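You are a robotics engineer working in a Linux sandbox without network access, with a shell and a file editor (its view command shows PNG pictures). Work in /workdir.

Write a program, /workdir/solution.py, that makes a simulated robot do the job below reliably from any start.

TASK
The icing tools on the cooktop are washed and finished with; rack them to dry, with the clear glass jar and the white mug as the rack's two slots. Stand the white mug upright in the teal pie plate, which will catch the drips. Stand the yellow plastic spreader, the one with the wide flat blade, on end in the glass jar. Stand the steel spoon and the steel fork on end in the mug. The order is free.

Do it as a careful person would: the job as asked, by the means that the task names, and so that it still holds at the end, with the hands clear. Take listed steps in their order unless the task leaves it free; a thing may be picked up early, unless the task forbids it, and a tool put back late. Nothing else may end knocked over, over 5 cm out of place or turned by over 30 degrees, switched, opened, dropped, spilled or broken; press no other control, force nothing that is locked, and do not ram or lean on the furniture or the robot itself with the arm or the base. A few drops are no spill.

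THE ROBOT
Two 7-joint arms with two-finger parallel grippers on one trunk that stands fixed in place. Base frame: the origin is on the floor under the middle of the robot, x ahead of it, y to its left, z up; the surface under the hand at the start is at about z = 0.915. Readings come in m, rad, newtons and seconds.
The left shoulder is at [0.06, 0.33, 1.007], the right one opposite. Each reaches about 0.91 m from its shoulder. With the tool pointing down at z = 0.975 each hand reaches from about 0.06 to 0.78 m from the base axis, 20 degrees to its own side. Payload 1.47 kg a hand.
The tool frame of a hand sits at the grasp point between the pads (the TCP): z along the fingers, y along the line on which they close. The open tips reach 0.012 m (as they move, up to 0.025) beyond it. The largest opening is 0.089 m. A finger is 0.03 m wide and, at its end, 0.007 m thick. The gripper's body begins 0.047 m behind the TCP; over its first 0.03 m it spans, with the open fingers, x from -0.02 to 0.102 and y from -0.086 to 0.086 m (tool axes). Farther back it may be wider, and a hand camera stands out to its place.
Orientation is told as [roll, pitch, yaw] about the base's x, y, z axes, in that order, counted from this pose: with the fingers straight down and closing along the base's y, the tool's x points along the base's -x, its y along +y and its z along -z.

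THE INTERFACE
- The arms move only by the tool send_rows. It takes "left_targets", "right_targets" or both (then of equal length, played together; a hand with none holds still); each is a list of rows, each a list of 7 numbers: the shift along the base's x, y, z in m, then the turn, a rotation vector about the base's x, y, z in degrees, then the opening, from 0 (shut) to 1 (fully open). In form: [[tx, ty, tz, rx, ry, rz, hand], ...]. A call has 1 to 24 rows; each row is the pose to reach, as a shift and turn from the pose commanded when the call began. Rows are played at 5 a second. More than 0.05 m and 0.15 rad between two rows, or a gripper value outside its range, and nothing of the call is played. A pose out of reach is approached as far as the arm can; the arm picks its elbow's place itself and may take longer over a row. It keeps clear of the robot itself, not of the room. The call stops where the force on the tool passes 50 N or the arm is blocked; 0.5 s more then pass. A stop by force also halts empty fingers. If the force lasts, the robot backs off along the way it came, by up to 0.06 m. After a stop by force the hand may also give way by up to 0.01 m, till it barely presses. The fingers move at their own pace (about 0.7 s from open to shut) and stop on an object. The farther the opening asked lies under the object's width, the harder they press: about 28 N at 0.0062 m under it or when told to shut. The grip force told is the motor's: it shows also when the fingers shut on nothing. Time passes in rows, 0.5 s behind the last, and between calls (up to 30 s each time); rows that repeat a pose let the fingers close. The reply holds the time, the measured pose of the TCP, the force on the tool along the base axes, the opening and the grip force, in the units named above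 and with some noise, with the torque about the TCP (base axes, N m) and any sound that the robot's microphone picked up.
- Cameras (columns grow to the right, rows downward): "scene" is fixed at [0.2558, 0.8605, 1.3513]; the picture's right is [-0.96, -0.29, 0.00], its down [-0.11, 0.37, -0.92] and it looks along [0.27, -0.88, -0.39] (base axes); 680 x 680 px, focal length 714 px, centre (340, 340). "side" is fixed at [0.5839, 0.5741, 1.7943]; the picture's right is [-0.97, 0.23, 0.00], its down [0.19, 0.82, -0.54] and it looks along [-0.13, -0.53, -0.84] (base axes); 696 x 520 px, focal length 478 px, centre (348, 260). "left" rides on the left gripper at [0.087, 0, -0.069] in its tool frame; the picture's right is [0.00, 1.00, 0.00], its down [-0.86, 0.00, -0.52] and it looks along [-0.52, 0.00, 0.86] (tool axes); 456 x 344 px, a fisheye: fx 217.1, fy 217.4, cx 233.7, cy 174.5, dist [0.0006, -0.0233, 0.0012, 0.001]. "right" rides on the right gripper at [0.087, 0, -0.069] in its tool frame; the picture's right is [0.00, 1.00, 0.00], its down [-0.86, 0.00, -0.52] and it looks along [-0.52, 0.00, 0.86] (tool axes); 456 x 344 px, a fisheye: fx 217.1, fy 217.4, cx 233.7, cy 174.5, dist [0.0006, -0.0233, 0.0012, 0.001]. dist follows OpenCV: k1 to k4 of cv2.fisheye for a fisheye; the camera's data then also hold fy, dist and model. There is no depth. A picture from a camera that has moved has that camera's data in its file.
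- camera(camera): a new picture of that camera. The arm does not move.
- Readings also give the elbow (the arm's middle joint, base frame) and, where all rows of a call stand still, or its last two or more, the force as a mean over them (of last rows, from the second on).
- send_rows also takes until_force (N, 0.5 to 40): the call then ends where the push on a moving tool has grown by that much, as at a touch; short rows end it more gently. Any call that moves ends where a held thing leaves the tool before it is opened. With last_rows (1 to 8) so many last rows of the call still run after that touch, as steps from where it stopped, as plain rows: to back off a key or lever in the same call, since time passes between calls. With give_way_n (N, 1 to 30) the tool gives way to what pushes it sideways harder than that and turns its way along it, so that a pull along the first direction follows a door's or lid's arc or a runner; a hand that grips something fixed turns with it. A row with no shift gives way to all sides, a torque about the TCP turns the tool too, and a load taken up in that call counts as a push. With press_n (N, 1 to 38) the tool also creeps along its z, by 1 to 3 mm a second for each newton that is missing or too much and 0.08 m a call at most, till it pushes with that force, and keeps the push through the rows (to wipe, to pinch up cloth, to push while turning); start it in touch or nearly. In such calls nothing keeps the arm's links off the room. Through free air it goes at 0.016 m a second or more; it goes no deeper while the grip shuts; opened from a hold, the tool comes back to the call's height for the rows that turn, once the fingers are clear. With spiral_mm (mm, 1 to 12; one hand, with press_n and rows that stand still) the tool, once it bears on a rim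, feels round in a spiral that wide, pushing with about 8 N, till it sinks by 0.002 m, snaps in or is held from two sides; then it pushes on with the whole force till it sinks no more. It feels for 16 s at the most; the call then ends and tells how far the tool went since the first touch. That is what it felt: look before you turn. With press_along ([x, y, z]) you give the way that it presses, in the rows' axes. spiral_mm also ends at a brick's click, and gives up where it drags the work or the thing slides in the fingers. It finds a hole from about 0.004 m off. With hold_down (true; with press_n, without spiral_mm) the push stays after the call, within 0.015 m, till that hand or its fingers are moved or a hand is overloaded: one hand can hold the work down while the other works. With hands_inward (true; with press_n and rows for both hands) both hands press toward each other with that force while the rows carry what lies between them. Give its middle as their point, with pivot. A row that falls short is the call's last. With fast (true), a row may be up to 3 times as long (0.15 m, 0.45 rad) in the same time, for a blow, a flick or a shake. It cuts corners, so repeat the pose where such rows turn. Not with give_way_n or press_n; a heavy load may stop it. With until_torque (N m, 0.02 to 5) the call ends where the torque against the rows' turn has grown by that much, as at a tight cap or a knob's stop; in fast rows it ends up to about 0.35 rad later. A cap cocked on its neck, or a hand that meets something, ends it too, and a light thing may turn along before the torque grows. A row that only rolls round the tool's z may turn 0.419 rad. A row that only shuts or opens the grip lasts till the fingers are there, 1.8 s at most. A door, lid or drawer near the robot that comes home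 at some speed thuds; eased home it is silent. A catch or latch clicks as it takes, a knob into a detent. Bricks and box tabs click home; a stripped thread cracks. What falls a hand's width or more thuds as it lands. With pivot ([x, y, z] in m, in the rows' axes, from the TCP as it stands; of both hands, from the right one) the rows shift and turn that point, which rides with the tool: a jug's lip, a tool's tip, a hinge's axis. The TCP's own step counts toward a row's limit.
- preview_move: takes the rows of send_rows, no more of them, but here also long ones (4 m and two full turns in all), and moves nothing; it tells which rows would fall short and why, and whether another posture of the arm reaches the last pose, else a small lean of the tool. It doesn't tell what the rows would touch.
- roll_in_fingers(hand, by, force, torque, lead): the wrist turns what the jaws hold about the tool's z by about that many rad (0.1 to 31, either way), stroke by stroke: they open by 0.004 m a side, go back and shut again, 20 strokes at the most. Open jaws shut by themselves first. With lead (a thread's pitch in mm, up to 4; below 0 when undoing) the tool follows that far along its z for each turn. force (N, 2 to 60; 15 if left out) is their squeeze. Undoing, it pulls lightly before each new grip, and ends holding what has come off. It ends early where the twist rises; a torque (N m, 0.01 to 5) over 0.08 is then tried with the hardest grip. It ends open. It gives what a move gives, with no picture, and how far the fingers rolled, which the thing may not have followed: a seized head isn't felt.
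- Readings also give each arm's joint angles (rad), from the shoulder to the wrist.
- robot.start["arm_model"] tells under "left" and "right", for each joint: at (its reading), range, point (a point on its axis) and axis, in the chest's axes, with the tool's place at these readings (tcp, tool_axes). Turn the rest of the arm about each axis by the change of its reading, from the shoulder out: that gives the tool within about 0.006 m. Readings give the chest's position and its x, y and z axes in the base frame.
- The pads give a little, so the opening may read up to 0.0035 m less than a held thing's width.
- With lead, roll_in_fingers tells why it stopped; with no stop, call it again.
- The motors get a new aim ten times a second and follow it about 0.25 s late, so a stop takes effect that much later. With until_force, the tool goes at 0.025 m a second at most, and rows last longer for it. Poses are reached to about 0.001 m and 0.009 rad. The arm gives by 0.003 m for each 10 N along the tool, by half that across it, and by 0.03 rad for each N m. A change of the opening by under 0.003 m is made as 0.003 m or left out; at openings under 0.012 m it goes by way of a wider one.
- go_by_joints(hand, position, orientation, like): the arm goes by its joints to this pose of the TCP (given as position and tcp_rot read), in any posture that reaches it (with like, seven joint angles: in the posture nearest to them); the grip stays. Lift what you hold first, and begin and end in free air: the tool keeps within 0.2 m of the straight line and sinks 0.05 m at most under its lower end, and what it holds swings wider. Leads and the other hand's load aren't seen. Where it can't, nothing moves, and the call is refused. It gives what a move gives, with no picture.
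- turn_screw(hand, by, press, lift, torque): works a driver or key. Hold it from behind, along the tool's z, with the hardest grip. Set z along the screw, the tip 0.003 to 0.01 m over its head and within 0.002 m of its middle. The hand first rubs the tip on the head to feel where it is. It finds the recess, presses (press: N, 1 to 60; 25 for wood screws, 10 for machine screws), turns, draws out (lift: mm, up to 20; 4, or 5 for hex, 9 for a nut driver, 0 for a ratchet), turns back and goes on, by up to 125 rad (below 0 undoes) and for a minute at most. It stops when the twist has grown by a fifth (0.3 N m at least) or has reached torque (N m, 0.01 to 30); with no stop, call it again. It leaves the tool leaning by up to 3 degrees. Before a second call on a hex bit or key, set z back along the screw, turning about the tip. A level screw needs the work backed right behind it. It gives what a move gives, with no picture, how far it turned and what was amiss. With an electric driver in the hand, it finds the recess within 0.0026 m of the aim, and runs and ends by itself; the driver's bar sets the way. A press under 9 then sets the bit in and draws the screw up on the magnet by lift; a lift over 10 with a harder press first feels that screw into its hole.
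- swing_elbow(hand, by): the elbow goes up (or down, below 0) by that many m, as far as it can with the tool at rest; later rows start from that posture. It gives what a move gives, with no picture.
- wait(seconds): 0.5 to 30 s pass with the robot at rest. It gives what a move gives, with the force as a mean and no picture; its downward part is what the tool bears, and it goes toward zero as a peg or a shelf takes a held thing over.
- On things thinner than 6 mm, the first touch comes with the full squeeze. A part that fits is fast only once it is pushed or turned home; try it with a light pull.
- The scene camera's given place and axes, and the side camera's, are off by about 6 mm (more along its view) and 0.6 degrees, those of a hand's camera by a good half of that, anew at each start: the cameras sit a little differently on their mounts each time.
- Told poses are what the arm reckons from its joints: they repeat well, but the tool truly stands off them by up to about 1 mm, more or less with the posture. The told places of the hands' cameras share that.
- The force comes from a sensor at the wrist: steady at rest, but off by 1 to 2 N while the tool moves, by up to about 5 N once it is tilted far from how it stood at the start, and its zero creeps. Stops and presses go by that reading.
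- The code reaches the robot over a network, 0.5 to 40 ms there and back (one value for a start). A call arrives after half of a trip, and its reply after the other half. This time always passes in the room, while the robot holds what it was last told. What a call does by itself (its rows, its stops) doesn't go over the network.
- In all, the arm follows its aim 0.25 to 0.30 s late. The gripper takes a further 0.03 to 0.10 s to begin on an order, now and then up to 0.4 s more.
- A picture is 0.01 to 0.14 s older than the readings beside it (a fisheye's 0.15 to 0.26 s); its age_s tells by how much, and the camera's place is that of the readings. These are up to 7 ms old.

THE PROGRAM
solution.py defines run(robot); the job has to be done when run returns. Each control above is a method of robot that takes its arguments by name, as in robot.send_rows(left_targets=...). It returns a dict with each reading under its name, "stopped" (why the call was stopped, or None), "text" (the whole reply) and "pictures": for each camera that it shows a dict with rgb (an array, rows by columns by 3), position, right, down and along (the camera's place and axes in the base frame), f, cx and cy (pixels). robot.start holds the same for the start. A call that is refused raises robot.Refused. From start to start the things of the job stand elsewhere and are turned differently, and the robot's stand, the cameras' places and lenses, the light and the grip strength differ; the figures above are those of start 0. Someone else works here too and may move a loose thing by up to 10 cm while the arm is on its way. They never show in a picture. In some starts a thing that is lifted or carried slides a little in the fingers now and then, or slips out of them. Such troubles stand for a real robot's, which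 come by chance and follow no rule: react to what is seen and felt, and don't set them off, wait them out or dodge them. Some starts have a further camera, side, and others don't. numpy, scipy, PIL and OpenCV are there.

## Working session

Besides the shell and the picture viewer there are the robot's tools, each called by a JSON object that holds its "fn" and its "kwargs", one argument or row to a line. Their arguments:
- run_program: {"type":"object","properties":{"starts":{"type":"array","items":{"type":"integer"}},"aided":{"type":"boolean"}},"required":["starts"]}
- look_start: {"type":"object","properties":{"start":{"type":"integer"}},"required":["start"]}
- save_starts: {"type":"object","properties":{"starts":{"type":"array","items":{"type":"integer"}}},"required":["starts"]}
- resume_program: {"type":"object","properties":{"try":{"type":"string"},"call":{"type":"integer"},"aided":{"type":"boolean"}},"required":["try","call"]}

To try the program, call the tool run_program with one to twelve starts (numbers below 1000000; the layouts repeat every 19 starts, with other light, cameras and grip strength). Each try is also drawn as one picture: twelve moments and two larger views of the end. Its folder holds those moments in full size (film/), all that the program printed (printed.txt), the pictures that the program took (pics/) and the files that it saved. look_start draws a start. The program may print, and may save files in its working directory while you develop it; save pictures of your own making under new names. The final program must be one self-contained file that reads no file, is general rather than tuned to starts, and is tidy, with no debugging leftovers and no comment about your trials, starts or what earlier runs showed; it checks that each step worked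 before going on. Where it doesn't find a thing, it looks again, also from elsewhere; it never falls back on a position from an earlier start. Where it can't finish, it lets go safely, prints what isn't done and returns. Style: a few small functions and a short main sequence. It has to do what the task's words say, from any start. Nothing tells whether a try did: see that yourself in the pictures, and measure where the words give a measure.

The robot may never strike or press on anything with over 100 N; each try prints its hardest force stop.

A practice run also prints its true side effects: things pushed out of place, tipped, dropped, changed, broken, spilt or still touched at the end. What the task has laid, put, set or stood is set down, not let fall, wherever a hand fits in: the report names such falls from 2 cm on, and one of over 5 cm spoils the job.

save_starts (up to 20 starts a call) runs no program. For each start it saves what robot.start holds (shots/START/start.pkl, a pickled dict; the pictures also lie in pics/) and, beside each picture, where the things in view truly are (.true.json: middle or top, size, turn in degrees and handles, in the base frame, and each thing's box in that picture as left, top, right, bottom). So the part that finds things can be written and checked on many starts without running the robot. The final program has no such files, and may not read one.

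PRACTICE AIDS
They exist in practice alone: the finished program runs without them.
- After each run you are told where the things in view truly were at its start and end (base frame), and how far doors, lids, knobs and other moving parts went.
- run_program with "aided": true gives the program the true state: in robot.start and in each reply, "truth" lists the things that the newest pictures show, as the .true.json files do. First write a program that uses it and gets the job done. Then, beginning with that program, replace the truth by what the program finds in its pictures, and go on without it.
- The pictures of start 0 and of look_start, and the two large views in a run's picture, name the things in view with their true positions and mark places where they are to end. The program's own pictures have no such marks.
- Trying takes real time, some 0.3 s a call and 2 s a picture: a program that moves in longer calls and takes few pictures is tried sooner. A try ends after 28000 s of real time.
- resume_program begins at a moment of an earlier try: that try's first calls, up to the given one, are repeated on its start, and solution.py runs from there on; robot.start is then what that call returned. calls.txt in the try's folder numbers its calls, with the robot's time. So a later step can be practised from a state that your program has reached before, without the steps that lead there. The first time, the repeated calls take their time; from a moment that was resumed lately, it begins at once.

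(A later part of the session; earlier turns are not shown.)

```bash
cd /workdir && cat src/e_eyes.py src/f_job.py
```

```text
# ---------------------------------------------------------------- keeping track of things

THINGS = ["mug", "plate", "spreader", "fork", "spoon", "jar"]
RACK = {"mug": "plate", "spreader": "jar", "fork": "mug", "spoon": "mug"}
TWIN = {"fork": "spoon", "spoon": "fork"}
# Evidence enough to find a thing anew, to see that it is where it was, and to see that it is gone.
FOUND, STILL_THERE, GONE = 0.15, 0.01, -0.06
# Corners of where a hand may go to look, and of where it waits, from the bowl's axis.
LOOKOUT = {"left": ([-.4, -.05, 1.11], [.12, .5, 1.3]), "right": ([-.4, -.24, 1.11], [.02, .2, 1.3])}
WAITING = {"left": ([-.38, .36, 1.19], [-.27, .46, 1.24]), "right": ([-.38, -.22, 1.19], [-.27, -.14, 1.24])}


class Lost(Trouble):
    """A thing is not to be found."""


class Eyes:
    """Looks with the hands' cameras and tells the room where things are."""

    def __init__(self, robot):
        self.robot, self.room = robot, Room()
        self.arms = left, right = [Arm(robot, side, self.room) for side in SHOULDER]
        left.other, right.other = right, left
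        self.mounts = {side: Pose([0, 0, 0]) for side in SHOULDER}
        self.rechecked = set()  # things that were doubted, but found where they had been

    def first_view(self, arm):
        return View(self.robot.start["pictures"][arm.side], arm.side, arm.gap)

    def view(self, arm):
        view = View(self.robot.camera(camera=arm.side)["pictures"][arm.side], arm.side, arm.gap)
        view.pose = view.pose @ self.mounts[arm.side]
        if self.room.origin is not None:
            view.blockers = arm.other.shapes()[:OWN_BALLS]
        return view

    def find_kitchen(self, views):
        """Find the cooktop roughly, tilting the hands up to look farther until one of them or both show it."""
        for _ in range(5):
            certainty, origin = max(find_cooktop(part) for part in (views, views[::2], views[1::2]))
            note("cooktop", certainty, origin)
            if certainty > 1.7:
                return origin
            for arm in self.arms:
                arm.line(Pose(arm.aim.pos + 0.02 * UP, Rotation.from_euler("y", -0.2).as_matrix() @ arm.aim.rot))
                views.append(self.view(arm))
        raise Lost("the cooktop is not to be seen")

    def get_bearings(self):
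        """Find the kitchen, correct the cameras by it, and find the things."""
        first, views = [self.first_view(arm) for arm in self.arms], []
        self.room.set_origin(self.find_kitchen(first))
        for _ in range(5):
            self.look_around(views)
        self.mounts, origin = calibrate(first + views, np.array(find_cooktop(views)[1]))
        self.room.set_origin(origin)
        for view in views:
            view.pose = view.pose @ self.mounts[view.side]
        self.search(THINGS, views)

    def sight(self, view, cameras, points, facing=UP):
        """How well the camera of a view would show each point (m) from each pose (n)."""
        toward = cameras.pos[:, None] - points
        nearness = (0.28 / np.linalg.norm(toward, axis=2)).clip(0, 1) ** 2
        return view.shows(points, self.room.fixed, cameras) * np.abs(unit(toward) @ facing) * nearness

    def aim_at(self, arm, points, need=1.0, box=LOOKOUT, facing=UP, before=()):
        """Take the hand to where, in the box, its camera shows the points best, away from the views before."""
        count, rng, need = 400, arm.rng, np.broadcast_to(need, len(points))
        places = self.room.origin + rng.uniform(*box[arm.side], (count, 3))
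        along = unit(points[rng.choice(len(points), count, p=need / need.sum())] - places - 0.09 * UP)
        right = unit(np.cross(heading(rng.uniform(0, 2 * np.pi, count)), along))
        pitch = Rotation.from_euler("x", -rng.uniform(0, 0.35, (count, 1))).as_matrix()
        tools = Pose(places, np.stack([right, np.cross(along, right), along], -1) @ pitch @ CAMERA.rot.T)
        lens = self.first_view(arm)
        lens.blockers = arm.other.shapes()[:OWN_BALLS]
        sight = self.sight(lens, tools @ CAMERA, points, facing) @ need
        cost = -5 * sight / (sight.max() + 1e-9)
        cost += 30 * (0.25 - np.linalg.norm(places - arm.other.at.pos, axis=1)).clip(0)
        for view in before:
            cost += 20 * (0.13 - np.linalg.norm((tools @ CAMERA).pos - view.pose.pos, axis=1)).clip(0)
        best = np.argsort(cost)[:160]
        arm.hover(tools[best], 0.001 * UP, cost[best], extra=self.room.raised_top(0.14))

    def look_at(self, views, points, need=1.0):
        """Add a view of the points, by a free hand and from a new place."""
        on_left = np.average(points[:, 1] > self.room.origin[1] + 0.08, weights=np.broadcast_to(need, len(points)))
        arm = self.arms[0 if on_left > 0.5 else 1]
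        arm = arm.other if arm.held else arm
        self.aim_at(arm, points, need, before=views)
        views.append(self.view(arm))

    def look_around(self, views, near=None):
        """Add a view of what the views show least of the cooktop, or of the part around the pose near."""
        corners = self.room.origin[:2] + COOKTOP
        flat = grid(corners[0] + 0.02, corners[1], 0.055, TOP + 0.01).reshape(-1, 3)
        points = np.vstack([flat, flat[flat[:, 1] < self.room.origin[1] + 0.1] + 0.11 * UP])
        points = points[gaps(points[:, None], 0.02, self.room.fixed) > 0]
        need = np.exp(-np.linalg.norm((points - near.pos)[:, :2], axis=1) / 0.06) if near else np.ones(len(points))
        for view in views:
            need *= 1 - 0.75 * self.sight(view, view.pose[None], points)[0]
        self.look_at(views, points, need)

    def stand_by(self, arm):
        """Take the hand out of the way, to its own side, looking at the rack."""
        low, high = self.room.origin + WAITING[arm.side]
        if (arm.at.pos < low - 0.01).any() or (arm.at.pos > high + 0.01).any():
            points = self.room.origin + grid((-.27, -.1), (-.14, .25), 0.05, 1.0).reshape(-1, 3)
            self.aim_at(arm, points, box=WAITING)

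    def covers(self, name):
        """The shapes that may hide a thing."""
        loads = [shape for arm in self.arms if arm.held != name for shape in arm.shapes()[OWN_BALLS:]]
        return loads + self.room.without([name, "top", "jar", "plate", "spoon", "fork", *self.room.doubtful])

    def fit(self, name, views, pose):
        """The level pose near the given one that suits the views best, and the evidence for it."""
        spread = [0.003, 0.003, 0, 0, 0, 0 if name in ROUND else 0.03]
        return refine(judge(views, name, pose, self.covers(name)), pose, spread)

    def mistaken(self, name, views, pose, evidence):
        """Whether what was found is really another thing."""
        others = set(self.room.poses) - self.room.doubtful - ({"plate"} if name != "jar" else set())
        if name != "plate" and (gaps(pose.carry(OUTLINES[name][:, :3])[:, None], 0.002, self.room.only(others)) < 0).mean() > 0.3:
            return True
        return TWIN.get(name) in self.room.doubtful and self.fit(TWIN[name], views, pose)[1] > evidence

    def find(self, name, views):
        """Note a thing if the views show it anywhere on the cooktop; else gives any pose that is worth a closer look."""
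        places = likely_places(views, name, *self.room.origin[:2] + COOKTOP + [[0.02], [-0.02]], self.covers(name))
        for pose, evidence in sorted((self.fit(name, views, pose) for pose in places), key=lambda fit: -fit[1]):
            note("find", name, len(views), "%.2f" % evidence, pose.pos.round(3))
            if evidence > STILL_THERE and not self.mistaken(name, views, pose, evidence):
                if evidence < FOUND:
                    return pose
                unmoved = name in self.room.poses and pose.near(self.room.poses[name], 0.01, 0.3)
                (self.rechecked.add if unmoved else self.rechecked.discard)(name)
                self.room.put(name, pose)
                break
        return None

    def search(self, names, views):
        """Find the things in the views, taking more of them as needed."""
        for turn in range(9):
            guesses = {name: self.find(name, views) for name in names if name in self.room.doubtful}
            missing = [name for name in names if name in self.room.doubtful]
            if not missing or turn == 8:
                return
            name = missing[turn // 2 % len(missing)]
            if guesses[name] and turn % 2 == 0:
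                self.look_at(views, guesses[name].carry(OUTLINES[name][::4, :3]))
            else:
                self.look_around(views, self.room.poses.get(name) if turn < 3 else None)

    def where(self, name):
        """The pose of a thing, searched for if it is in doubt."""
        if name in self.room.doubtful:
            views = []
            for _ in range(2):
                self.look_around(views, self.room.poses.get(name))
            self.search([name], views)
            if name in self.room.doubtful:
                raise Lost(f"the {name} is not to be found")
        return self.room.poses[name]

    def follow(self, name, views):
        """Correct a thing's pose by the views, or else doubt it; tells whether it is about where it was."""
        old = self.room.poses[name]
        pose, evidence = self.fit(name, views, old)
        note("follow", name, "%.2f" % evidence, (pose.pos - old.pos).round(3))
        if evidence > FOUND:
            self.room.put(name, pose)
            return pose.near(old, 0.012, 0.2)
        if evidence < (GONE if name in self.rechecked else STILL_THERE):
            self.room.doubtful.add(name)
            return False
        return True

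    def views_of(self, arm, pose):
        """A view by the arm, and one by the other arm if that shows the place."""
        other = arm.other
        shown = self.first_view(other).shows(pose.pos + OUTLINES["jar"][:, :3], self.room.fixed, other.at @ CAMERA)
        return [self.view(arm)] + ([self.view(other)] if shown.mean() > 0.5 else [])

    def confirm(self, name, arm):
        """Look at a thing again; tells whether it is about where it was."""
        return self.follow(name, self.views_of(arm, self.room.poses[name]) if arm.held else [self.view(arm)])

    def check_hold(self, arm):
        """See with both cameras how the spreader has slid in the fingers; gives the views."""
        views, pose = [self.view(arm), self.view(arm.other)], arm.at @ arm.hold
        pose, evidence = refine(judge(views, "spreader", pose, self.covers("spreader")), pose,
                                [0.004, 0.001, 0.004, 0.01, 0.05, 0.01], arm.at)
        note("hold", arm.held, "%.2f" % evidence, ((arm.at.inverse() @ pose).pos - arm.hold.pos).round(3))
        if evidence > FOUND:
            arm.hold = arm.at.inverse() @ pose
        return views

    def watch(self, arm):
        """Have the other hand look at the face of the held spreader and at the jar; tells whether that has stayed."""
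        held = arm.at @ arm.hold
        points = np.vstack([held.carry(OUTLINES["spreader"][::5, :3]), self.where("jar").carry(OUTLINES["jar"][::9, :3])])
        self.aim_at(arm.other, points, facing=held.rot[:, 2])
        return self.follow("jar", self.check_hold(arm))

    def standing(self, name, views):
        """Whether the views show a thing standing in its vessel, about as it was left; it is then noted so."""
        vessel, left = self.room.poses[RACK[name]], self.room.poses[name]
        if name == "mug":
            return (self.follow("plate", views) & self.follow("mug", views)
                    and np.linalg.norm(self.room.poses["mug"].pos - self.room.poses["plate"].pos) < 0.025)
        tries, tip = ways_to_stand(name, vessel.pos + 0.006 * UP), -FOOT[name][None]
        tries = tries[np.linalg.norm((tries.carry(tip) - left.carry(tip))[:, 0, :2], axis=1) < 0.06]
        if not len(tries.pos):
            return False
        seen = judge(views, name if name == "spreader" else "handle", tries[0], self.covers(name), pull=0)
        scores = np.concatenate([seen(tries[k:k + 1000]) for k in range(0, len(tries.pos), 1000)])
        pose, evidence = refine(seen, tries[scores.argmax()], [0.001, 0.002, 0.002, 0.2, 0.02, 0.02])
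        note("standing", name, "%.2f" % evidence)
        if evidence > FOUND:
            self.room.put(name, pose)
        return evidence > FOUND

    def racked(self, name, views):
        """Whether a thing stands where it should, by the views or by further ones from elsewhere."""
        vessel, thing = self.room.poses.get(RACK[name]), self.room.poses.get(name)
        if not vessel or not thing or np.linalg.norm((thing.pos - vessel.pos)[:2]) > 0.06:
            return False
        points = np.vstack([thing.carry(OUTLINES[name][::5, :3]), vessel.carry(OUTLINES[RACK[name]][::9, :3])])
        for arm in self.arms + self.arms:
            if self.standing(name, views):
                return True
            self.aim_at(arm, points, before=views)
            views.append(self.view(arm))
        self.room.doubtful.add(name)
        return self.standing(name, views)


# ---------------------------------------------------------------- taking and setting down

# What the fingers read when they have a thing in the right way.
GAPS = {"mug": (.004, .012), "spreader": (.022, .03), "spoon": (EMPTY_GAP, .013), "fork": (EMPTY_GAP, .013)}
# The grip on the spreader's blade, from either edge: slanted, with the camera toward the handle.
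BLADE_SLANT = np.radians(35)
BLADE_GRIPS = Pose([[.086, -.008 * s, .001] for s in (1, -1)], np.array([
    [[-np.sin(BLADE_SLANT), 0, -np.cos(BLADE_SLANT)], [-s * np.cos(BLADE_SLANT), 0, s * np.sin(BLADE_SLANT)], [0, s, 0]]
    for s in (1, -1)]))
OPENING = {"mug": .045, "spreader": .056, "spoon": .04, "fork": .04}
PINCH = {"mug": 0, "spreader": -.045, "spoon": -.022, "fork": -.022}


def rim_grips():
    """Ways to pinch the mug's wall from above, opposite its handle, and their costs."""
    tilt, side = mesh(np.radians([0, 15, 30, 40, -15, -30]), [1, -1])
    rot = tool_axes(side * np.pi / 2, tilt)
    return Pose(np.tile([-0.036, 0, 0.08], (len(tilt), 1)), rot), np.abs(tilt)


def handle_grips(name):
    """Ways to take a lying tool by its handle, and their costs: endless for those that only serve to shift it."""
    lean, flip, aside = mesh(np.radians([-55, -45, -30, -15, 0, 15, 30, 45, 55]), [0, 1], [0, 0.03])
    rot = tool_axes(np.pi * flip, lean * (1 - 2 * flip))
    pos = np.outer(PINCH[name] + aside, [1, 0, 0]) - 0.012 * rot[:, :, 2]
    pos[:, 2] = 0.001 + 0.0252 * np.cos(lean) + 0.015 * np.abs(np.sin(lean))
    if name == "spreader":  # the hand has to leave room for the other one at the blade
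        cost = np.where(lean >= np.where(flip, 0.5, -0.3), np.abs(lean - 0.2), np.inf)
    else:
        cost = 0.6 * np.abs(lean - 0.6) + 0.6 * (1 - flip)
    return Pose(pos, rot), np.where(aside, np.inf, cost)


def swung(name, angles):
    """Turns about the upright through the place where a thing is pinched."""
    return Pose([PINCH[name], 0, 0], turned(angles)) @ Pose([-PINCH[name], 0, 0])


def close_in(arm, eyes, name, options, back, cost, width=None, skip=()):
    """Hover at the best of some tool poses on a thing, look, and follow it if it is elsewhere; tells at which."""
    for _ in range(4):
        thing = eyes.where(name)
        eyes.stand_by(arm.other)
        i = arm.hover(thing @ options, apply(thing.rot, back), cost, width, skip=[name, "top", *skip])
        if width is not None:
            arm.fingers(width[i])
        if eyes.watch(arm) if name == "jar" else eyes.confirm(name, arm):
            return i
    raise Trouble(f"the {name} does not show up where it is expected")


def pick(arm, eyes, name, grips, cost):
    """Take a thing with the best of the grips, turned about it as needed, and lift it; tells which grip."""
    angles = np.radians(np.arange(-120, 121, 15) if name == "mug" else [0, 15, -15, 30, -30, 45, -45])
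    which, angle = mesh(np.arange(len(cost)), angles)
    options, cost = swung(name, angle) @ grips[which], cost[which]
    back, width = np.tile(0.1 * UP, (len(cost), 1)), np.full(len(cost), OPENING[name])
    if name != "mug":  # the fingers draw a tool into line, for which it needs room
        swept = (eyes.where(name) @ swung(name, angle)).carry(BALLS[name][:, :3])
        space = gaps(swept, BALLS[name][:, 3], arm.room.without([name, "top"]))
        lean = np.arccos(-options.rot[:, 2, 2].clip(-1))
        cost = cost + np.abs(angle) * (1 + 2 * lean) + 2 * angle ** 2 + 150 * (0.005 - space).clip(0) * (angle != 0)
        back = 0.03 * UP - 0.06 * options.rot[:, :, 2]
        width = np.minimum(width / np.cos(angle) + 0.015 * np.abs(np.tan(angle)), FULL_WIDTH)
    i = close_in(arm, eyes, name, options, back, cost, width)
    goal = eyes.where(name) @ options[i]
    arm.retreat = goal + eyes.where(name).rot @ back[i]
    arm.line(arm.retreat)
    blocked = arm.line(goal, until_force=3.5) and arm.at.pos[2] > goal.pos[2] + 0.005
    if not eyes.confirm(name, arm):
        raise Trouble(f"the {name} is not between the fingers")
    if blocked:
        raise Trouble(f"the fingers met something on their way to the {name}")
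    arm.fingers(0)
    if not GAPS[name][0] < arm.gap < GAPS[name][1]:
        raise Trouble(f"the fingers missed the {name}")
    arm.held, arm.hold = name, arm.at.inverse() @ goal @ (options[i] if name == "mug" else grips[which[i]]).inverse()
    arm.room.forget(name)
    arm.line(goal + 0.02 * UP)
    arm.line(arm.retreat)
    return which[i]


def lower(arm, goal, early):
    """Lower the held thing toward the goal; tells whether it came to bear on something no more than early above it."""
    touched = arm.line(goal + 0.015 * unit(goal.pos - arm.aim.pos), until_force=4 if arm.held == "mug" else 2.5)
    note("lower", arm.held, touched, "%.3f" % (arm.at.pos[2] - goal.pos[2]))
    return touched and arm.at.pos[2] < goal.pos[2] + early


def release(arm, width, back):
    name, pose = arm.held, arm.at @ arm.hold
    arm.fingers(width)
    arm.room.put(name, pose)
    arm.retreat = None
    arm.line(arm.aim + back)


def lay_down(arm):
    """Set the held thing on a free spot of the cooktop, where it is easy to take again."""
    name, room = arm.held, arm.room
    x, y, yaw = mesh(np.arange(-.23, .06, .04), np.arange(-.17, .45, .04), np.radians(np.arange(0, 360, 20)))
    spots = Pose(room.origin + np.stack([x, y, np.full_like(x, TOP)], -1), turned(yaw))
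    balls = spots.carry(BALLS[name][:, :3])
    inside = np.minimum(balls[..., :2] - room.origin[:2] - COOKTOP[0], room.origin[:2] + COOKTOP[1] - balls[..., :2])
    space = np.minimum(inside.min((1, 2)) - 0.02, gaps(balls, BALLS[name][:, 3], room.without(["top"])))
    spots, space = spots[space > 0.015], space[space > 0.015]
    cost = 60 * (0.05 - space).clip(0) + arm.rng.uniform(0, 0.2, len(space))
    cost += 10 * (np.linalg.norm(spots.pos - SHOULDER[arm.side], axis=1) - 0.62).clip(0)
    cost += 0.3 * (1 - spots.rot[:, 0, 0])
    goals = spots @ arm.hold.inverse()
    goal = goals[arm.hover(goals, 0.06 * UP, cost, OPENING[name], skip=["top"])]
    if not lower(arm, goal, 0.02):
        raise Trouble(f"the {name} does not come to rest on the cooktop")
    release(arm, arm.gap + 0.025, 0.08 * UP)


def nearer_arm(eyes, name):
    return eyes.arms[0 if eyes.where(name).pos[1] > eyes.room.origin[1] + 0.03 else 1]


def take_tool(eyes, name, rests=None):
    """Take a lying tool so that it can be stood up, first laying it nearer if it lies badly for that."""
    for _ in range(3):
        arm = nearer_arm(eyes, name)
        eyes.stand_by(arm.other)
        grips, cost = handle_grips(name)
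        if rests is not None:
            cost[cost < 3] += arm.ease(rests, grips[cost < 3], 0.12 * UP, width=0.025, skip=["mug", "spoon", "fork"])
        fit = cost < 3
        if fit[pick(arm, eyes, name, grips, np.where(fit, cost, 3 + np.hypot(*grips.rot[:, :2, 2].T) + 5 * grips.pos[:, 0]))]:
            return arm
        lay_down(arm)
    raise Trouble(f"there is no good grip on the {name}")


def meeting(giver, taker):
    """Postures in which one hand offers the spreader's blade and the other stands ready, and the grip."""
    count, rng = 900, giver.rng
    edge = rng.integers(0, 2, count)
    facing = MIRROR[taker.side] * rng.uniform(-0.3, 1.8, count)
    grips = Pose(giver.room.origin + rng.uniform([-.27, .05, 1.08], [-.1, .32, 1.26], (count, 3)),
                 tool_axes(facing + np.pi * (rng.random(count) < 0.3), rng.uniform(-1.2, 1.5, count), rng.normal(0, 0.5, count)))
    blades = grips @ BLADE_GRIPS[edge].inverse()
    offers = blades @ giver.hold.inverse()
    (give, of_give), (take, of_take) = giver.postures(offers, 4), taker.postures(grips, 4)
    give_clear = giver.slide(give, -0.09 * offers.rot[of_give, :, 2], skip=["other arm"])[1]
    ready, take_clear = taker.slide(take, 0.06 * blades.rot[of_take, :, 0], width=0.05, skip=["other arm"])
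    i, j = np.nonzero((of_give[:, None] == of_take) & (give_clear[:, None] > 0.025) & (take_clear > 0.025))
    if not len(i):
        raise Trouble("the hands find no place to meet")
    (a, size_a), (b, size_b) = giver.balls(give[i]), taker.balls(take[j], 0.05)
    links, own = len(ARM_BALLS), len(size_b)
    apart = np.linalg.norm(a[:, :links, None] - b[:, None], axis=-1) - size_a[:links, None] - size_b
    apart = np.minimum(apart.min((1, 2)), (np.linalg.norm(a[:, :own, None] - b[:, None, :links], axis=-1)
                                           - size_a[:own, None] - size_b[:links]).min((1, 2)))
    best = np.argmin(giver.effort(give[i]) + taker.effort(ready[j]) + 4 * blades.pos[of_give[i], 2]
                     + 100 * (0.05 - apart).clip(0))
    note("meeting", len(i), apart[best], blades.pos[of_give[i[best]]], blades.rot[of_give[i[best]], :, 0])
    return give[i[best]], ready[j[best]], BLADE_GRIPS[edge[of_give[i[best]]]]


def hand_over(giver, eyes):
    """Pass the spreader from a grip on its handle to the other hand's grip on its blade."""
    taker = giver.other
    taker.fingers(0.05)
    offer, ready, grip = meeting(giver, taker)
    for arm, q in ((giver, offer), (taker, ready)):
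        way = arm.route(q)
        if way is None:
            raise Trouble("the hands find no way to each other")
        arm.go(way)
    eyes.check_hold(giver)
    blade = giver.at @ giver.hold
    taker.retreat = blade @ grip + 0.06 * blade.rot[:, 0]
    taker.line(taker.retreat)
    if taker.line(blade @ grip, until_force=4):
        raise Trouble("the hands met something at the spreader's blade")
    taker.fingers(0)
    if not EMPTY_GAP < taker.gap < 0.008:
        raise Trouble("the fingers missed the spreader's blade")
    taker.held, taker.hold, taker.retreat = "spreader", grip.inverse(), None
    giver.fingers(0.06)
    giver.line(giver.aim + -0.09 * giver.aim.rot[:, 2])
    return taker


# ---------------------------------------------------------------- the job

ALL_ROUND = np.radians(np.arange(0, 360, 12))


def set_into(arm, eyes, vessel, rests, back, early, skip=(), cost=0 * ALL_ROUND):
    """Bring the held thing over a vessel and lower it into one of the poses in which it may rest there."""
    back = np.broadcast_to(back, rests.pos.shape)
    for _ in range(3):
        i = close_in(arm, eyes, vessel, rests @ arm.hold.inverse(), back, cost, skip=skip)
        goal = eyes.where(vessel) @ rests[i] @ arm.hold.inverse()
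        arm.retreat = goal + eyes.where(vessel).rot @ back[i]
        arm.line(arm.retreat)
        if lower(arm, goal, early) and eyes.confirm(vessel, arm):
            return
        arm.line(arm.retreat)
        arm.variety += 0.5
    raise Trouble(f"the {arm.held} does not go into the {vessel}")


def stand_mug(eyes, name):
    plate, arm = eyes.where("plate"), nearer_arm(eyes, name)
    eyes.stand_by(arm.other)
    rests = Pose(np.tile(0.004 * UP, (len(ALL_ROUND), 1)), turned(ALL_ROUND))
    grips, cost = rim_grips()
    cost += arm.ease(plate @ rests, grips, 0.1 * UP, width=0.04, skip=["plate", "mug"])
    pick(arm, eyes, name, grips, cost)
    set_into(arm, eyes, "plate", rests, 0.1 * UP, 0.012)
    release(arm, 0.04, 0.09 * UP)
    return arm


def stand_spreader(eyes, name):
    eyes.where("jar")
    arm = hand_over(take_tool(eyes, name), eyes)
    upright = turned(ALL_ROUND) @ Rotation.from_euler("y", -np.pi / 2).as_matrix()
    set_into(arm, eyes, "jar", Pose(0.004 * UP - upright @ FOOT[name], upright), 0.16 * UP, 0.02)
    release(arm, 0.03, 0.08 * UP)
    return arm


def stand_steel(eyes, name):
    """Stand a spoon or fork on its head in the mug, leaning away from the hand, and nested with any other one."""
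    mug, first = eyes.where("mug"), eyes.room.poses.get(TWIN[name])
    ahead, cost = 0.002, 0 * ALL_ROUND
    if first and first.rot[2, 0] < -0.5:
        toward_hand = unit(mug.rot.T @ (mug.pos - first.carry(-FOOT[name][None])[0]) * [1, 1, 0])
        ahead, cost = 0.02, 2 * (1 - heading(ALL_ROUND) @ toward_hand)
    head_down = turned(ALL_ROUND) @ Rotation.from_euler("y", 78, degrees=True).as_matrix()
    rests = Pose(0.007 * UP + ahead * heading(ALL_ROUND) - head_down @ FOOT[name], head_down)
    back = 0.12 * UP + (0.01 - ahead) * 1.3 * heading(ALL_ROUND)
    arm = take_tool(eyes, name, mug @ rests)
    set_into(arm, eyes, "mug", rests, back, 0.03, ["plate", "spoon", "fork"], cost)
    release(arm, 0.025, 0.04 * UP - 0.07 * arm.aim.rot[:, 2])
    return arm


STEPS = {"mug": stand_mug, "spreader": stand_spreader, "fork": stand_steel, "spoon": stand_steel}


def free_hand(arm):
    """Back a hand off the way it came, and set down what it holds."""
    for _ in range(4):
        try:
            if not arm.held and arm.width < 0.03:
                arm.fingers(arm.gap + 0.03)
            if arm.retreat:
                arm.line(arm.retreat)
            if arm.held:
                lay_down(arm)
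            return
        except Trouble as trouble:
            print(f"While freeing the {arm.side} hand: {trouble}.")


def rack(eyes, name):
    """Stand one thing in its place and see that it does, trying again in other ways after a trouble."""
    for attempt in range(6):
        for arm in eyes.arms:
            arm.variety = 0.3 * attempt
        try:
            note("STEP", name)
            arm = STEPS[name](eyes, name)
            if eyes.racked(name, eyes.views_of(arm, eyes.where(RACK[name]))):
                return
        except Trouble as trouble:
            print(f"With the {name}: {trouble}.")
            for arm in sorted(eyes.arms, key=lambda arm: bool(arm.held)):
                free_hand(arm)
            if isinstance(trouble, Lost):
                return


def not_racked(eyes):
    """Take the hands clear and see which things do not stand where they should."""
    for arm in eyes.arms:
        eyes.stand_by(arm)
    views = [eyes.view(arm) for arm in eyes.arms]
    return [name for name in RACK if not eyes.racked(name, views)]


def run(robot):
    eyes, undone = Eyes(robot), list(RACK)
    try:
        eyes.get_bearings()
        for _ in range(2):
            for name in undone:
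                rack(eyes, name)
            undone = not_racked(eyes)
            if not undone:
                break
    except Trouble as trouble:
        print(f"Stopped: {trouble}.")
    for name in undone:
        print(f"Not done: the {name} is not seen standing in the {RACK[name]}.")
```

```bash
cd /workdir && cat src/c_see.py src/d_match.py src/z_log.py; cat mk.sh fk.sh
```

```text
# ---------------------------------------------------------------- the hand cameras

CAMERA = Pose([0.087, 0, -0.069], np.array([[0, -.856, -.517], [1, 0, 0], [0, -.517, .856]]))
# Corners of a finger: place in the tool frame, and how far each moves along y with the opening.
FINGER = np.array([[x, y, z, spread] for x in (-.016, .016)
                   for y, z, spread in ((-.001, .025, .5), (.009, .025, .5), (-.001, -.03, .5), (.045, -.034, .4))])
# The burner rings that the mixer does not hide: middle (from the bowl's axis) and radius.
RINGS = np.array([[-0.1345, 0.325, 0.1036], [0.167, 0.325, 0.0737], [-0.1345, -0.056, 0.0883]])


def grid(low, high, step, z):
    """Points (rows along x, columns along y) on a level plane."""
    x, y = np.meshgrid(np.arange(low[0], high[0], step), np.arange(low[1], high[1], step), indexing="ij")
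    return np.stack([x, y, np.full_like(x, z)], -1)


def nudge(values):
    """The pose made of a shift and a rotation vector."""
    return Pose(values[..., :3], Rotation.from_rotvec(values[..., 3:]).as_matrix())


class View:
    """A fisheye picture from a hand, with the part of it that the gripper leaves free."""

    def __init__(self, picture, side, gap, blockers=()):
        self.picture, self.side, self.blockers = picture, side, blockers
        self.pose = Pose(picture["position"], np.column_stack([picture[k] for k in ("right", "down", "along")]))
        self.colour = np.sqrt(picture["rgb"].astype(np.float32) / 255)
        self.free = np.zeros(self.colour.shape[:2], np.float32)
        cv2.circle(self.free, (round(picture["cx"]), round(picture["cy"])), round(1.05 * picture["f"]), 1.0, -1)
        self.free[round(picture["cy"] + 0.57 * picture["f"]):] = 0
        for hand in (1, -1):
            corners = (FINGER[:, :3] + gap * FINGER[:, 3:] * [0, 1, 0]) * [1, hand, 1]
            cv2.fillConvexPoly(self.free, cv2.convexHull(self.pixels(corners, CAMERA).round().astype(np.int32)), 0.0)

    def pixels(self, points, pose=None):
        """Column and row of each point, as seen from the camera's pose or from another one."""
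        pose, lens = pose or self.pose, self.picture
        x, y, z = np.moveaxis(((points - pose.pos[..., None, :]) @ pose.rot).astype(np.float32), -1, 0)
        aside = np.hypot(x, y) + 1e-9
        angle = np.arctan2(aside, z)
        scale = angle * np.polyval(np.float32([*lens["dist"][::-1], 1]), angle ** 2) / aside
        return np.stack([lens["cx"] + lens["f"] * x * scale, lens["cy"] + lens["fy"] * y * scale], -1)

    def sample(self, image, points, pose=None):
        """The values at the points of an image made from this picture."""
        pixels = self.pixels(points, pose).astype(np.float32)
        values = cv2.remap(image, pixels.reshape(-1, pixels.shape[-2], 2), None, cv2.INTER_LINEAR)
        return values.reshape(pixels.shape[:-1] + image.shape[2:])

    def shows(self, points, shapes, pose=None):
        """Whether each point is in the picture with none of the shapes before it."""
        return self.unhidden(points, shapes, pose) * self.sample(self.free, points, pose)

    def unhidden(self, points, shapes, pose=None):
        toward = (pose or self.pose).pos[..., None, :] - points
        sight = points[..., None, :] + toward[..., None, :] * np.linspace(0.02, 0.9, 12)[:, None]
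        return gaps(sight.reshape(-1, 12, 3), 0.002, [*shapes, *self.blockers]).reshape(toward.shape[:-1]) > 0

    def tinted(self, tint, point):
        """One mix of the colours, blurred to the same grain at the point however far it is."""
        blur = max(0.7, 0.0009 * self.picture["f"] / np.linalg.norm(point - self.pose.pos))
        return cv2.GaussianBlur(self.colour @ np.float32(tint), (0, 0), blur), blur

    def thin_lines(self):
        return cv2.morphologyEx(self.colour.mean(2), cv2.MORPH_TOPHAT, np.ones((5, 5))) * self.free


def find_cooktop(views):
    """Where the kitchen stands, from the burner rings, after how many times better they fit there than elsewhere."""
    step = 0.002
    points = grid((0.1, -0.7), (1.3, 0.7), step, TOP)
    lines = sum(view.sample(view.thin_lines().clip(0, 0.08), points) for view in views)
    lines = cv2.GaussianBlur(lines, (0, 0), 1) - cv2.GaussianBlur(lines, (0, 0), 5)
    stencil = np.zeros((451, 451), np.float32)
    for x, y, radius in RINGS / step:
        cv2.circle(stencil, (round(y) + 225, round(x) + 225), round(radius), 1.0)
    score = cv2.filter2D(lines, -1, stencil / stencil.sum(), borderType=cv2.BORDER_CONSTANT)
    best = np.unravel_index(score.argmax(), score.shape)
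    rival = score[np.linalg.norm(points - points[best], axis=2) > 0.03].max()
    return score[best] / (rival + 1e-9), tuple(points[best][:2])


def ring_sightings(view, origin):
    """Sight lines (in the camera's axes) to the burner rings as they show in a view, and the ring of each."""
    ring, angle = mesh(np.arange(len(RINGS)), np.linspace(0, 2 * np.pi, 90, endpoint=False))
    radii = RINGS[ring, 2:] + np.linspace(-0.012, 0.012, 61)
    spokes = (np.c_[RINGS[ring, :2] + origin, np.full(len(ring), TOP)][:, None]
              + radii[..., None] * heading(angle)[:, None])
    lines = ndimage.gaussian_filter1d(view.sample(view.thin_lines(), spokes), 2)
    clear = (lines.max(1) > 0.04) & (lines.max(1) > 4 * np.median(lines, 1))
    points = spokes[np.arange(len(ring)), lines.argmax(1)][clear]
    return (points - view.pose.pos) @ view.pose.rot, RINGS[ring[clear]]


def calibrate(views, origin):
    """How each hand's camera sits off its told place, and the kitchen's place, such that the rings fit best."""
    sightings = [ring_sightings(view, origin) for view in views]
    spread = np.array([.002, .002, .003, .004, .004, .004] * 2 + [.01, .01])

    def unpack(values):
        values = values * spread
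        return {"left": nudge(values[:6]), "right": nudge(values[6:12])}, origin + values[12:]

    def misfit(values, tolerance):
        (mounts, middle), errors = unpack(values), [values]
        for view, (rays, rings) in zip(views, sightings):
            pose = view.pose @ mounts[view.side]
            rays = rays @ pose.rot.T
            hits = pose.pos + rays * (TOP - pose.pos[2]) / rays[:, 2:]
            error = np.linalg.norm(hits[:, :2] - middle - rings[:, :2], axis=1) - rings[:, 2]
            errors.append(0.7 * np.tanh(error / (tolerance * np.linalg.norm(rays, axis=1))))
        return np.concatenate(errors)

    values = np.zeros(14)
    for tolerance in (0.03, 0.012, 0.005):
        values = least_squares(misfit, values, args=[tolerance]).x
    return unpack(values)


# ---------------------------------------------------------------- finding things by their outlines

def outline(profile, face=0, spacing=0.006):
    """Points along both sides of a thing, from its half width and height along x.

    Each row has a place, the way on (with the brighter side to its left) and the face that it borders:
    1 for the top, -1 for the bottom, 0 for both."""
    run = np.r_[0, np.linalg.norm(np.diff(profile, axis=0), axis=1).cumsum()]
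    marks = np.linspace(0, run[-1], 2 * int(run[-1] / spacing) + 1)
    points = np.stack([np.interp(marks, run, values) for values in np.transpose(profile)], 1)
    side = np.c_[points[1::2], unit(np.diff(points[::2], axis=0)), np.full(len(points) // 2, face)]
    return np.vstack([side * [1, -1, 1, 1, -1, 1, 1], side * [1, 1, 1, -1, -1, -1, 1]])


def oval(middle, length, width, z):
    angle = np.linspace(np.pi, 0, 19)
    return np.c_[middle + length * np.cos(angle), width * np.sin(angle), np.full(19, z)]


def hoop(radius, z, face=0, spacing=0.006):
    return outline(oval(0, radius, radius, z), face, spacing)


def hollow(marks):
    """The same outline with its darker side in."""
    return marks * [1, 1, 1, -1, -1, -1, -1]


ROUND = ("plate", "jar")
GREY = (.33, .34, .33)
# How each thing shows: the mix of colours that brings it out, the contrast that counts as an edge, how far
# its outline can be trusted to be brighter inside, and the agreement that clutter reaches too.
LOOKS = {"plate": ((-1, 1, 0), .03, .7, .2), "mug": ((1, 0, 0), .04, .4, .25), "spreader": ((.5, .5, -1), .04, .7, .3),
         "fork": (GREY, .06, .5, .33), "spoon": (GREY, .06, .5, .33), "jar": (GREY, .012, .45, .21),
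         "handle": (GREY, .04, .2, .3)}
OUTLINES = {
    "plate": np.vstack([hoop(radius, .029, spacing=.012) for radius in (.09, .0925, .095)]),
    "mug": np.vstack([hoop(.04, .096, 1), hoop(.038, .004, -1), hollow(hoop(.035, .094, -1))]
                     + [outline([[.043, .0065, z], [.062, .0065, z], [.073, .0065, end], [.074, 0, end]], face, .003)
                        for z, end, face in ((.08, .06, 1), (.02, .04, -1))]),
    "spreader": np.vstack([outline([[-.0905, 0, z], [-.0905, .0137, z], [.01, .0137, z]], face)
                           for z, face in ((.016, 1), (0, -1))]
                          + [outline([[.012, .015, .002], [.08, .041, .003], [.092, .041, .003], [.092, 0, .003]])]),
    "fork": outline([[-.099, 0, .002], [-.095, .006, .002], [-.07, .0062, .002], [-.02, .0041, .009],
                     [.015, .003, .012], [.04, .0123, .006], [.07, .0123, .006], [.0975, .0123, .0185]]),
    "spoon": outline([[-.096, 0, .001], [-.092, .0063, .001], [-.07, .007, .001], [-.02, .0044, .007],
                      [.031, .0034, .015], *oval(.0645, .0303, .02, .015)[2:]]),
    "jar": np.vstack([hoop(.0345, .005, -1), hoop(.03, .009, 1), hollow(hoop(.026, .023, -1)), hollow(hoop(.027, .135))])}
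# The sides of the round vessels: radius and two heights, in rising order where they are brighter inside.
FLANKS = {"mug": [(.04, .01, .09)], "jar": [(.035, 0, .06), (.03, .06, .015), (.034, .09, .125)]}
OUTLINES["handle"] = OUTLINES["fork"][OUTLINES["fork"][:, 0] < 0]


def edge_terms(slope, contrast):
    """A slope (a complex number) capped in strength, and the same with its direction doubled to lose its sign."""
    strength = np.abs(slope) + 1e-6
    capped = slope / (strength + contrast)
    return capped, capped * slope / strength


def agreement(terms, inward, trust):
    """From -1 to 1: how well edges run along an outline whose inner side lies toward inward."""
    return (trust * terms[0] * np.conj(inward) + (1 - trust) * terms[1] * np.conj(inward) ** 2).real


def edges_toward(name, eye):
    """A thing's outline together with the upright edges that it shows to an eye in its frame."""
    facing, spacing = turned(np.arctan2(-eye[1], -eye[0])), 0.004 * np.linalg.norm(eye) / np.hypot(*eye[:2])
    marks = [OUTLINES[name]]
    for radius, start, end in FLANKS.get(name, []):
        ratio = min(radius / np.hypot(*eye[:2]), 1)
        x, y = -radius * ratio, radius * np.sqrt(1 - ratio ** 2)
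        marks.append(outline([[x, y, start], [x, y, end]], 0, spacing))
        marks[-1][:, :3] = marks[-1][:, :3] @ facing.T
    return np.vstack(marks)


def judge(views, name, near, shapes, pull=600):
    """A function that weighs the evidence for poses of a thing near the given one: under 0 it speaks against."""
    tint, contrast, trust, clutter = LOOKS[name]
    witnesses = []
    for view in views:
        eye = near.inverse().carry(view.pose.pos[None])[0]
        marks = edges_toward(name, eye)
        image, blur = view.tinted(tint, near.pos)
        slopes = np.dstack([*np.gradient(image * np.float32(2.5 * blur))[::-1], view.free])
        weight = min(1, 0.25 / np.linalg.norm(eye)) ** 2 * view.unhidden(near.carry(marks[:, :3]), shapes)
        witnesses.append((view, marks, slopes, weight))

    def evidence(poses):
        total = -pull * ((poses.carry(OUTLINES[name][:, :3]) - near.carry(OUTLINES[name][:, :3])) ** 2).sum(2).mean(1)
        for view, marks, slopes, weight in witnesses:
            points, further = poses.carry(marks[:, :3]), poses.carry(marks[:, :3] + 0.001 * marks[:, 3:6])
            eye = poses.inverse().carry(view.pose.pos[None]) - marks[:, :3]
            on_edge = marks[:, 6] * eye[..., 2] * (np.cross(marks[:, 3:6], UP) * eye).sum(-1) <= 0
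            ahead = (view.pixels(further) - view.pixels(points)) @ [1, 1j]
            inward = -1j * np.where(marks[:, 5] ** 2 > 0.9, 1, np.sign(eye[..., 2])) * ahead / (np.abs(ahead) + 1e-6)
            seen = view.sample(slopes, points)
            fit = agreement(edge_terms(seen[..., :2] @ [1, 1j], contrast), inward, trust)
            total = total + ((fit - clutter) * seen[..., 2] * on_edge) @ weight / on_edge.sum(1)
        return total

    return evidence


def refine(evidence, pose, spread, pivot=None):
    """The pose near the given one with the most evidence; spread tells how far off it may be, about the pivot."""
    rng, pivot = np.random.default_rng(0), pivot or pose
    inner = pivot.inverse() @ pose
    for scale in (1, 0.6, 0.4, 0.25, 0.12):
        tries = pivot @ nudge(np.vstack([np.zeros(6), rng.normal(0, scale, (int(300 * scale) + 50, 6)) * spread]))
        scores = evidence(tries @ inner)
        pivot = tries[scores.argmax()]
    return pivot @ inner, scores.max()


def level_edges(views, name, plane, shapes):
    """The edges that the views show on a level plane, as their mean."""
    (tint, contrast), terms, seen = LOOKS[name][:2], 0, 0.4
    for view in views:
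        weight = cv2.resize(view.shows(plane[3::6, 3::6], shapes), plane.shape[1::-1])
        along_x, along_y = np.gradient(view.sample(view.tinted(tint, plane.mean((0, 1)))[0], plane))
        terms, seen = terms + weight * np.array(edge_terms(2 * (along_x + 1j * along_y), contrast)), seen + weight
    return terms / seen


def likely_places(views, name, low, high, shapes, count=4):
    """The level poses between the corners low and high where a thing's outline fits best."""
    step, marks = 0.002, OUTLINES[name]
    pad = int(np.linalg.norm(marks[:, :2], axis=1).max() / step) + 2
    heights = np.round(marks[:, 2] / 0.006) * 0.006
    planes = {z: grid(low - pad * step, high + pad * step, step, TOP + z) for z in set(heights)}
    edges = {z: level_edges(views, name, plane, shapes) for z, plane in planes.items()}
    response = functools.cache(lambda z, k: agreement(edges[z], np.complex64(1j ** (k / 6)), LOOKS[name][2]))
    rows, columns = np.subtract(planes[heights[0]].shape[:2], 2 * pad)
    yaws = np.radians(np.arange(0, 360, 360 if name in ROUND else 3))
    scores = np.zeros((len(yaws), rows, columns), np.float32)
    for score, yaw in zip(scores, yaws):
        cells = np.round(marks[:, :3] @ turned(yaw).T / step).astype(int) + pad
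        inward = np.round((np.arctan2(marks[:, 4], marks[:, 3]) + yaw) * 12 / np.pi + 6).astype(int) % 24
        for (i, j, _), z, k in zip(cells, heights, inward):
            score += response(z, k)[i:i + rows, j:j + columns]
    best = scores.max(0)
    i, j = np.nonzero(best == ndimage.maximum_filter(best, 9))
    return [Pose([low[0] + i[k] * step, low[1] + j[k] * step, TOP], turned(yaws[scores[:, i[k], j[k]].argmax()]))
            for k in np.argsort(-best[i, j])[:count]]


def disc(rng, count, least, most):
    return np.sqrt(rng.uniform(least ** 2, most ** 2, (count, 1))) * heading(rng.uniform(0, 2 * np.pi, count))


def ways_to_stand(name, floor, count=12000):
    """Random poses in which a tool may stand in its vessel, given the middle of that one's floor."""
    rng = np.random.default_rng(0)
    if name == "spreader":
        foot, mouth = disc(rng, count, 0, 0.018), disc(rng, count, 0, 0.018) + 0.13 * UP
    else:
        foot, mouth = disc(rng, count, 0, 0.03), disc(rng, count, 0.026, 0.034) + 0.09 * UP
    x = unit(foot - mouth) * np.sign(FOOT[name][0])
    y = unit(np.cross(foot - mouth + disc(rng, count, 0, 0.06), x))
    return Pose(floor + foot, np.stack([x, y, np.cross(x, y)], -1)) @ Pose(-FOOT[name])


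import builtins, json
def note(*a):
    with open("log.txt", "a") as f: builtins.print(*a, file=f)
def print(*a):
    note("PRINT", *a); builtins.print(*a)

class Spy:
    """Dev wrapper: logs calls, keeps the truth, and records it with each picture."""
    def __init__(self, robot):
        self.r, self.start, self.Refused, self.known, self.tag, self.arms, self.n = robot, robot.start, robot.Refused, {}, '', (), 0
        self.take(robot.start)
    def take(self, reply):
        for t in reply.get('truth') or []:
            if t['name'] not in ('mug', 'pie plate', 'glass jar', 'plastic spreader', 'spoon', 'fork'): continue
            old = self.known.get(t['name']); self.known[t['name']] = t
            arm = [a for a in self.arms if a.held and a.held in t['name']]
            if arm and 'left_position' in reply:
                a = arm[0]; at = Pose(reply[a.side + '_position'], Rotation.from_euler('xyz', reply[a.side + '_tcp_rot']).as_matrix() @ TOOL_DOWN)
                mid = {'mug': [.018, 0, .047], 'spreader': [0, 0, .008], 'spoon': [0, 0, .009], 'fork': [0, 0, .011]}[a.held]
                d = at.inverse().carry(np.array([t['centre']]))[0] - a.hold.carry(np.array([mid]))[0]
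                note('      inhand', a.held, 'off(tool) mm', (d * 1000).round().astype(int), 'tilt', t['tilt'], 'yaw', t['yaw'], 'z', t['foot_top_z'])
            elif not arm and old and (np.linalg.norm(np.subtract(old['centre'], t['centre'])) > .003):
                note('      MOVED', t['name'], old['centre'], '->', t['centre'], 'yaw', old['yaw'], t['yaw'], 'tilt', t['tilt'], t['foot_top_z'])
    def move(self, kind, side, reply, more=''):
        std = ("time", "left_", "right_", "chest", "left joints allow", "right joints allow", "stopped in", "truth")
        extra = [l[:150] for l in reply["text"].split("\n") if not l.startswith(std)]
        self.n += 1
        note(f"  {self.n} [{reply['time']:.1f}] {kind} {side[0]}", np.round(reply[side + "_position"], 3), "F", reply[side + "_contact_force"], "gap", reply[side + "_finger_gap"], more,
             (reply["stopped"] or "")[:120].replace("the force on the tool changed by as much as was asked", "TOUCH"), extra or "")
        self.take(reply); return reply
    def go_by_joints(self, **k):
        try: r = self.r.go_by_joints(**k)
        except self.Refused as e: self.n += 1; note('REFUSED', e, k, [a.q.tolist() for a in self.arms]); raise
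        d = np.abs(np.subtract(r[k['hand'] + '_joint angles'], k['like'])).max()
        return self.move('go', k['hand'], r, 'dq %.2f' % d if d > .12 else '')
    def send_rows(self, **k):
        return self.move('line', 'left' if 'left_targets' in k else 'right', self.r.send_rows(**k))
    def wait(self, **k):
        return self.move('wait', 'left', self.r.wait(**k))
    def camera(self, **k):
        r = self.r.camera(**k); self.n += 1; note(f'  {self.n} pic', k['camera'], self.tag); self.take(r)
        with open('shots.jsonl', 'a') as f:
            f.write(json.dumps(dict(n=self.n, camera=k['camera'], tag=self.tag, seen=[t['name'] for t in r.get('truth') or []], truth=self.known, 
                arms={a.side: dict(q=a.q.tolist(), gap=a.gap, pos=a.at.pos.tolist(), rot=a.at.rot.tolist(), held=a.held, hold=a.held and [a.hold.pos.tolist(), a.hold.rot.tolist()]) for a in self.arms})) + '\n')
        return r

NAMES = {'mug': 'mug', 'plate': 'pie plate', 'jar': 'glass jar', 'spreader': 'plastic spreader', 'spoon': 'spoon', 'fork': 'fork'}
def true_pose(name, t):
    yaw = np.radians(t['yaw']) if name not in ('plate', 'jar') else 0.0
    pos = np.array([*t['centre'][:2], t['foot_top_z'][0]])
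    if name == 'mug': pos -= .018 * heading(yaw)
    return Pose(pos, turned(yaw))
_run, _init, _put = run, Eyes.__init__, Room.put
SPY = []
def init(self, robot):
    _init(self, robot); robot.arms = self.arms
def put(self, name, pose):
    _put(self, name, pose); t = SPY[-1].known.get(NAMES[name])
    if t and t['tilt'] < 20:
        T = true_pose(name, t); d = T.inverse() @ pose; e = [*(d.pos[:2] * 1000), np.degrees(np.arctan2(d.rot[1, 0], d.rot[0, 0]))]
        if np.abs(e).max() > 4.5: note('      ERR', name, np.round(e))
Eyes.__init__, Room.put = init, put
def tagged(method, tag):
    f = getattr(Eyes, method)
    def g(self, *a, **k):
        SPY[-1].tag = tag + (' ' + a[0] if a and isinstance(a[0], str) else ''); return f(self, *a, **k)
    setattr(Eyes, method, g)
for m, t in (('get_bearings', 'survey'), ('where', 'search'), ('confirm', 'confirm'), ('check_hold', 'hold spreader'), ('racked', 'racked')): tagged(m, t)
def run(robot):
    SPY.append(Spy(robot)); _run(SPY[-1])
#!/bin/bash
# ./mk.sh : with the log;  ./mk.sh final : without
cd /workdir
if [ "$1" = final ]; then cat src/[a-f]_*.py | grep -v '^ *note(' > solution.py; else cat src/[a-f]_*.py src/z_log.py > solution.py; fi
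#!/bin/bash
# run the fake on the given starts with two workers
printf '%s\n' "$@" | xargs -P2 -n1 timeout 120 python3 fake.py 2>&1 | sort -n | cut -c1-260
```

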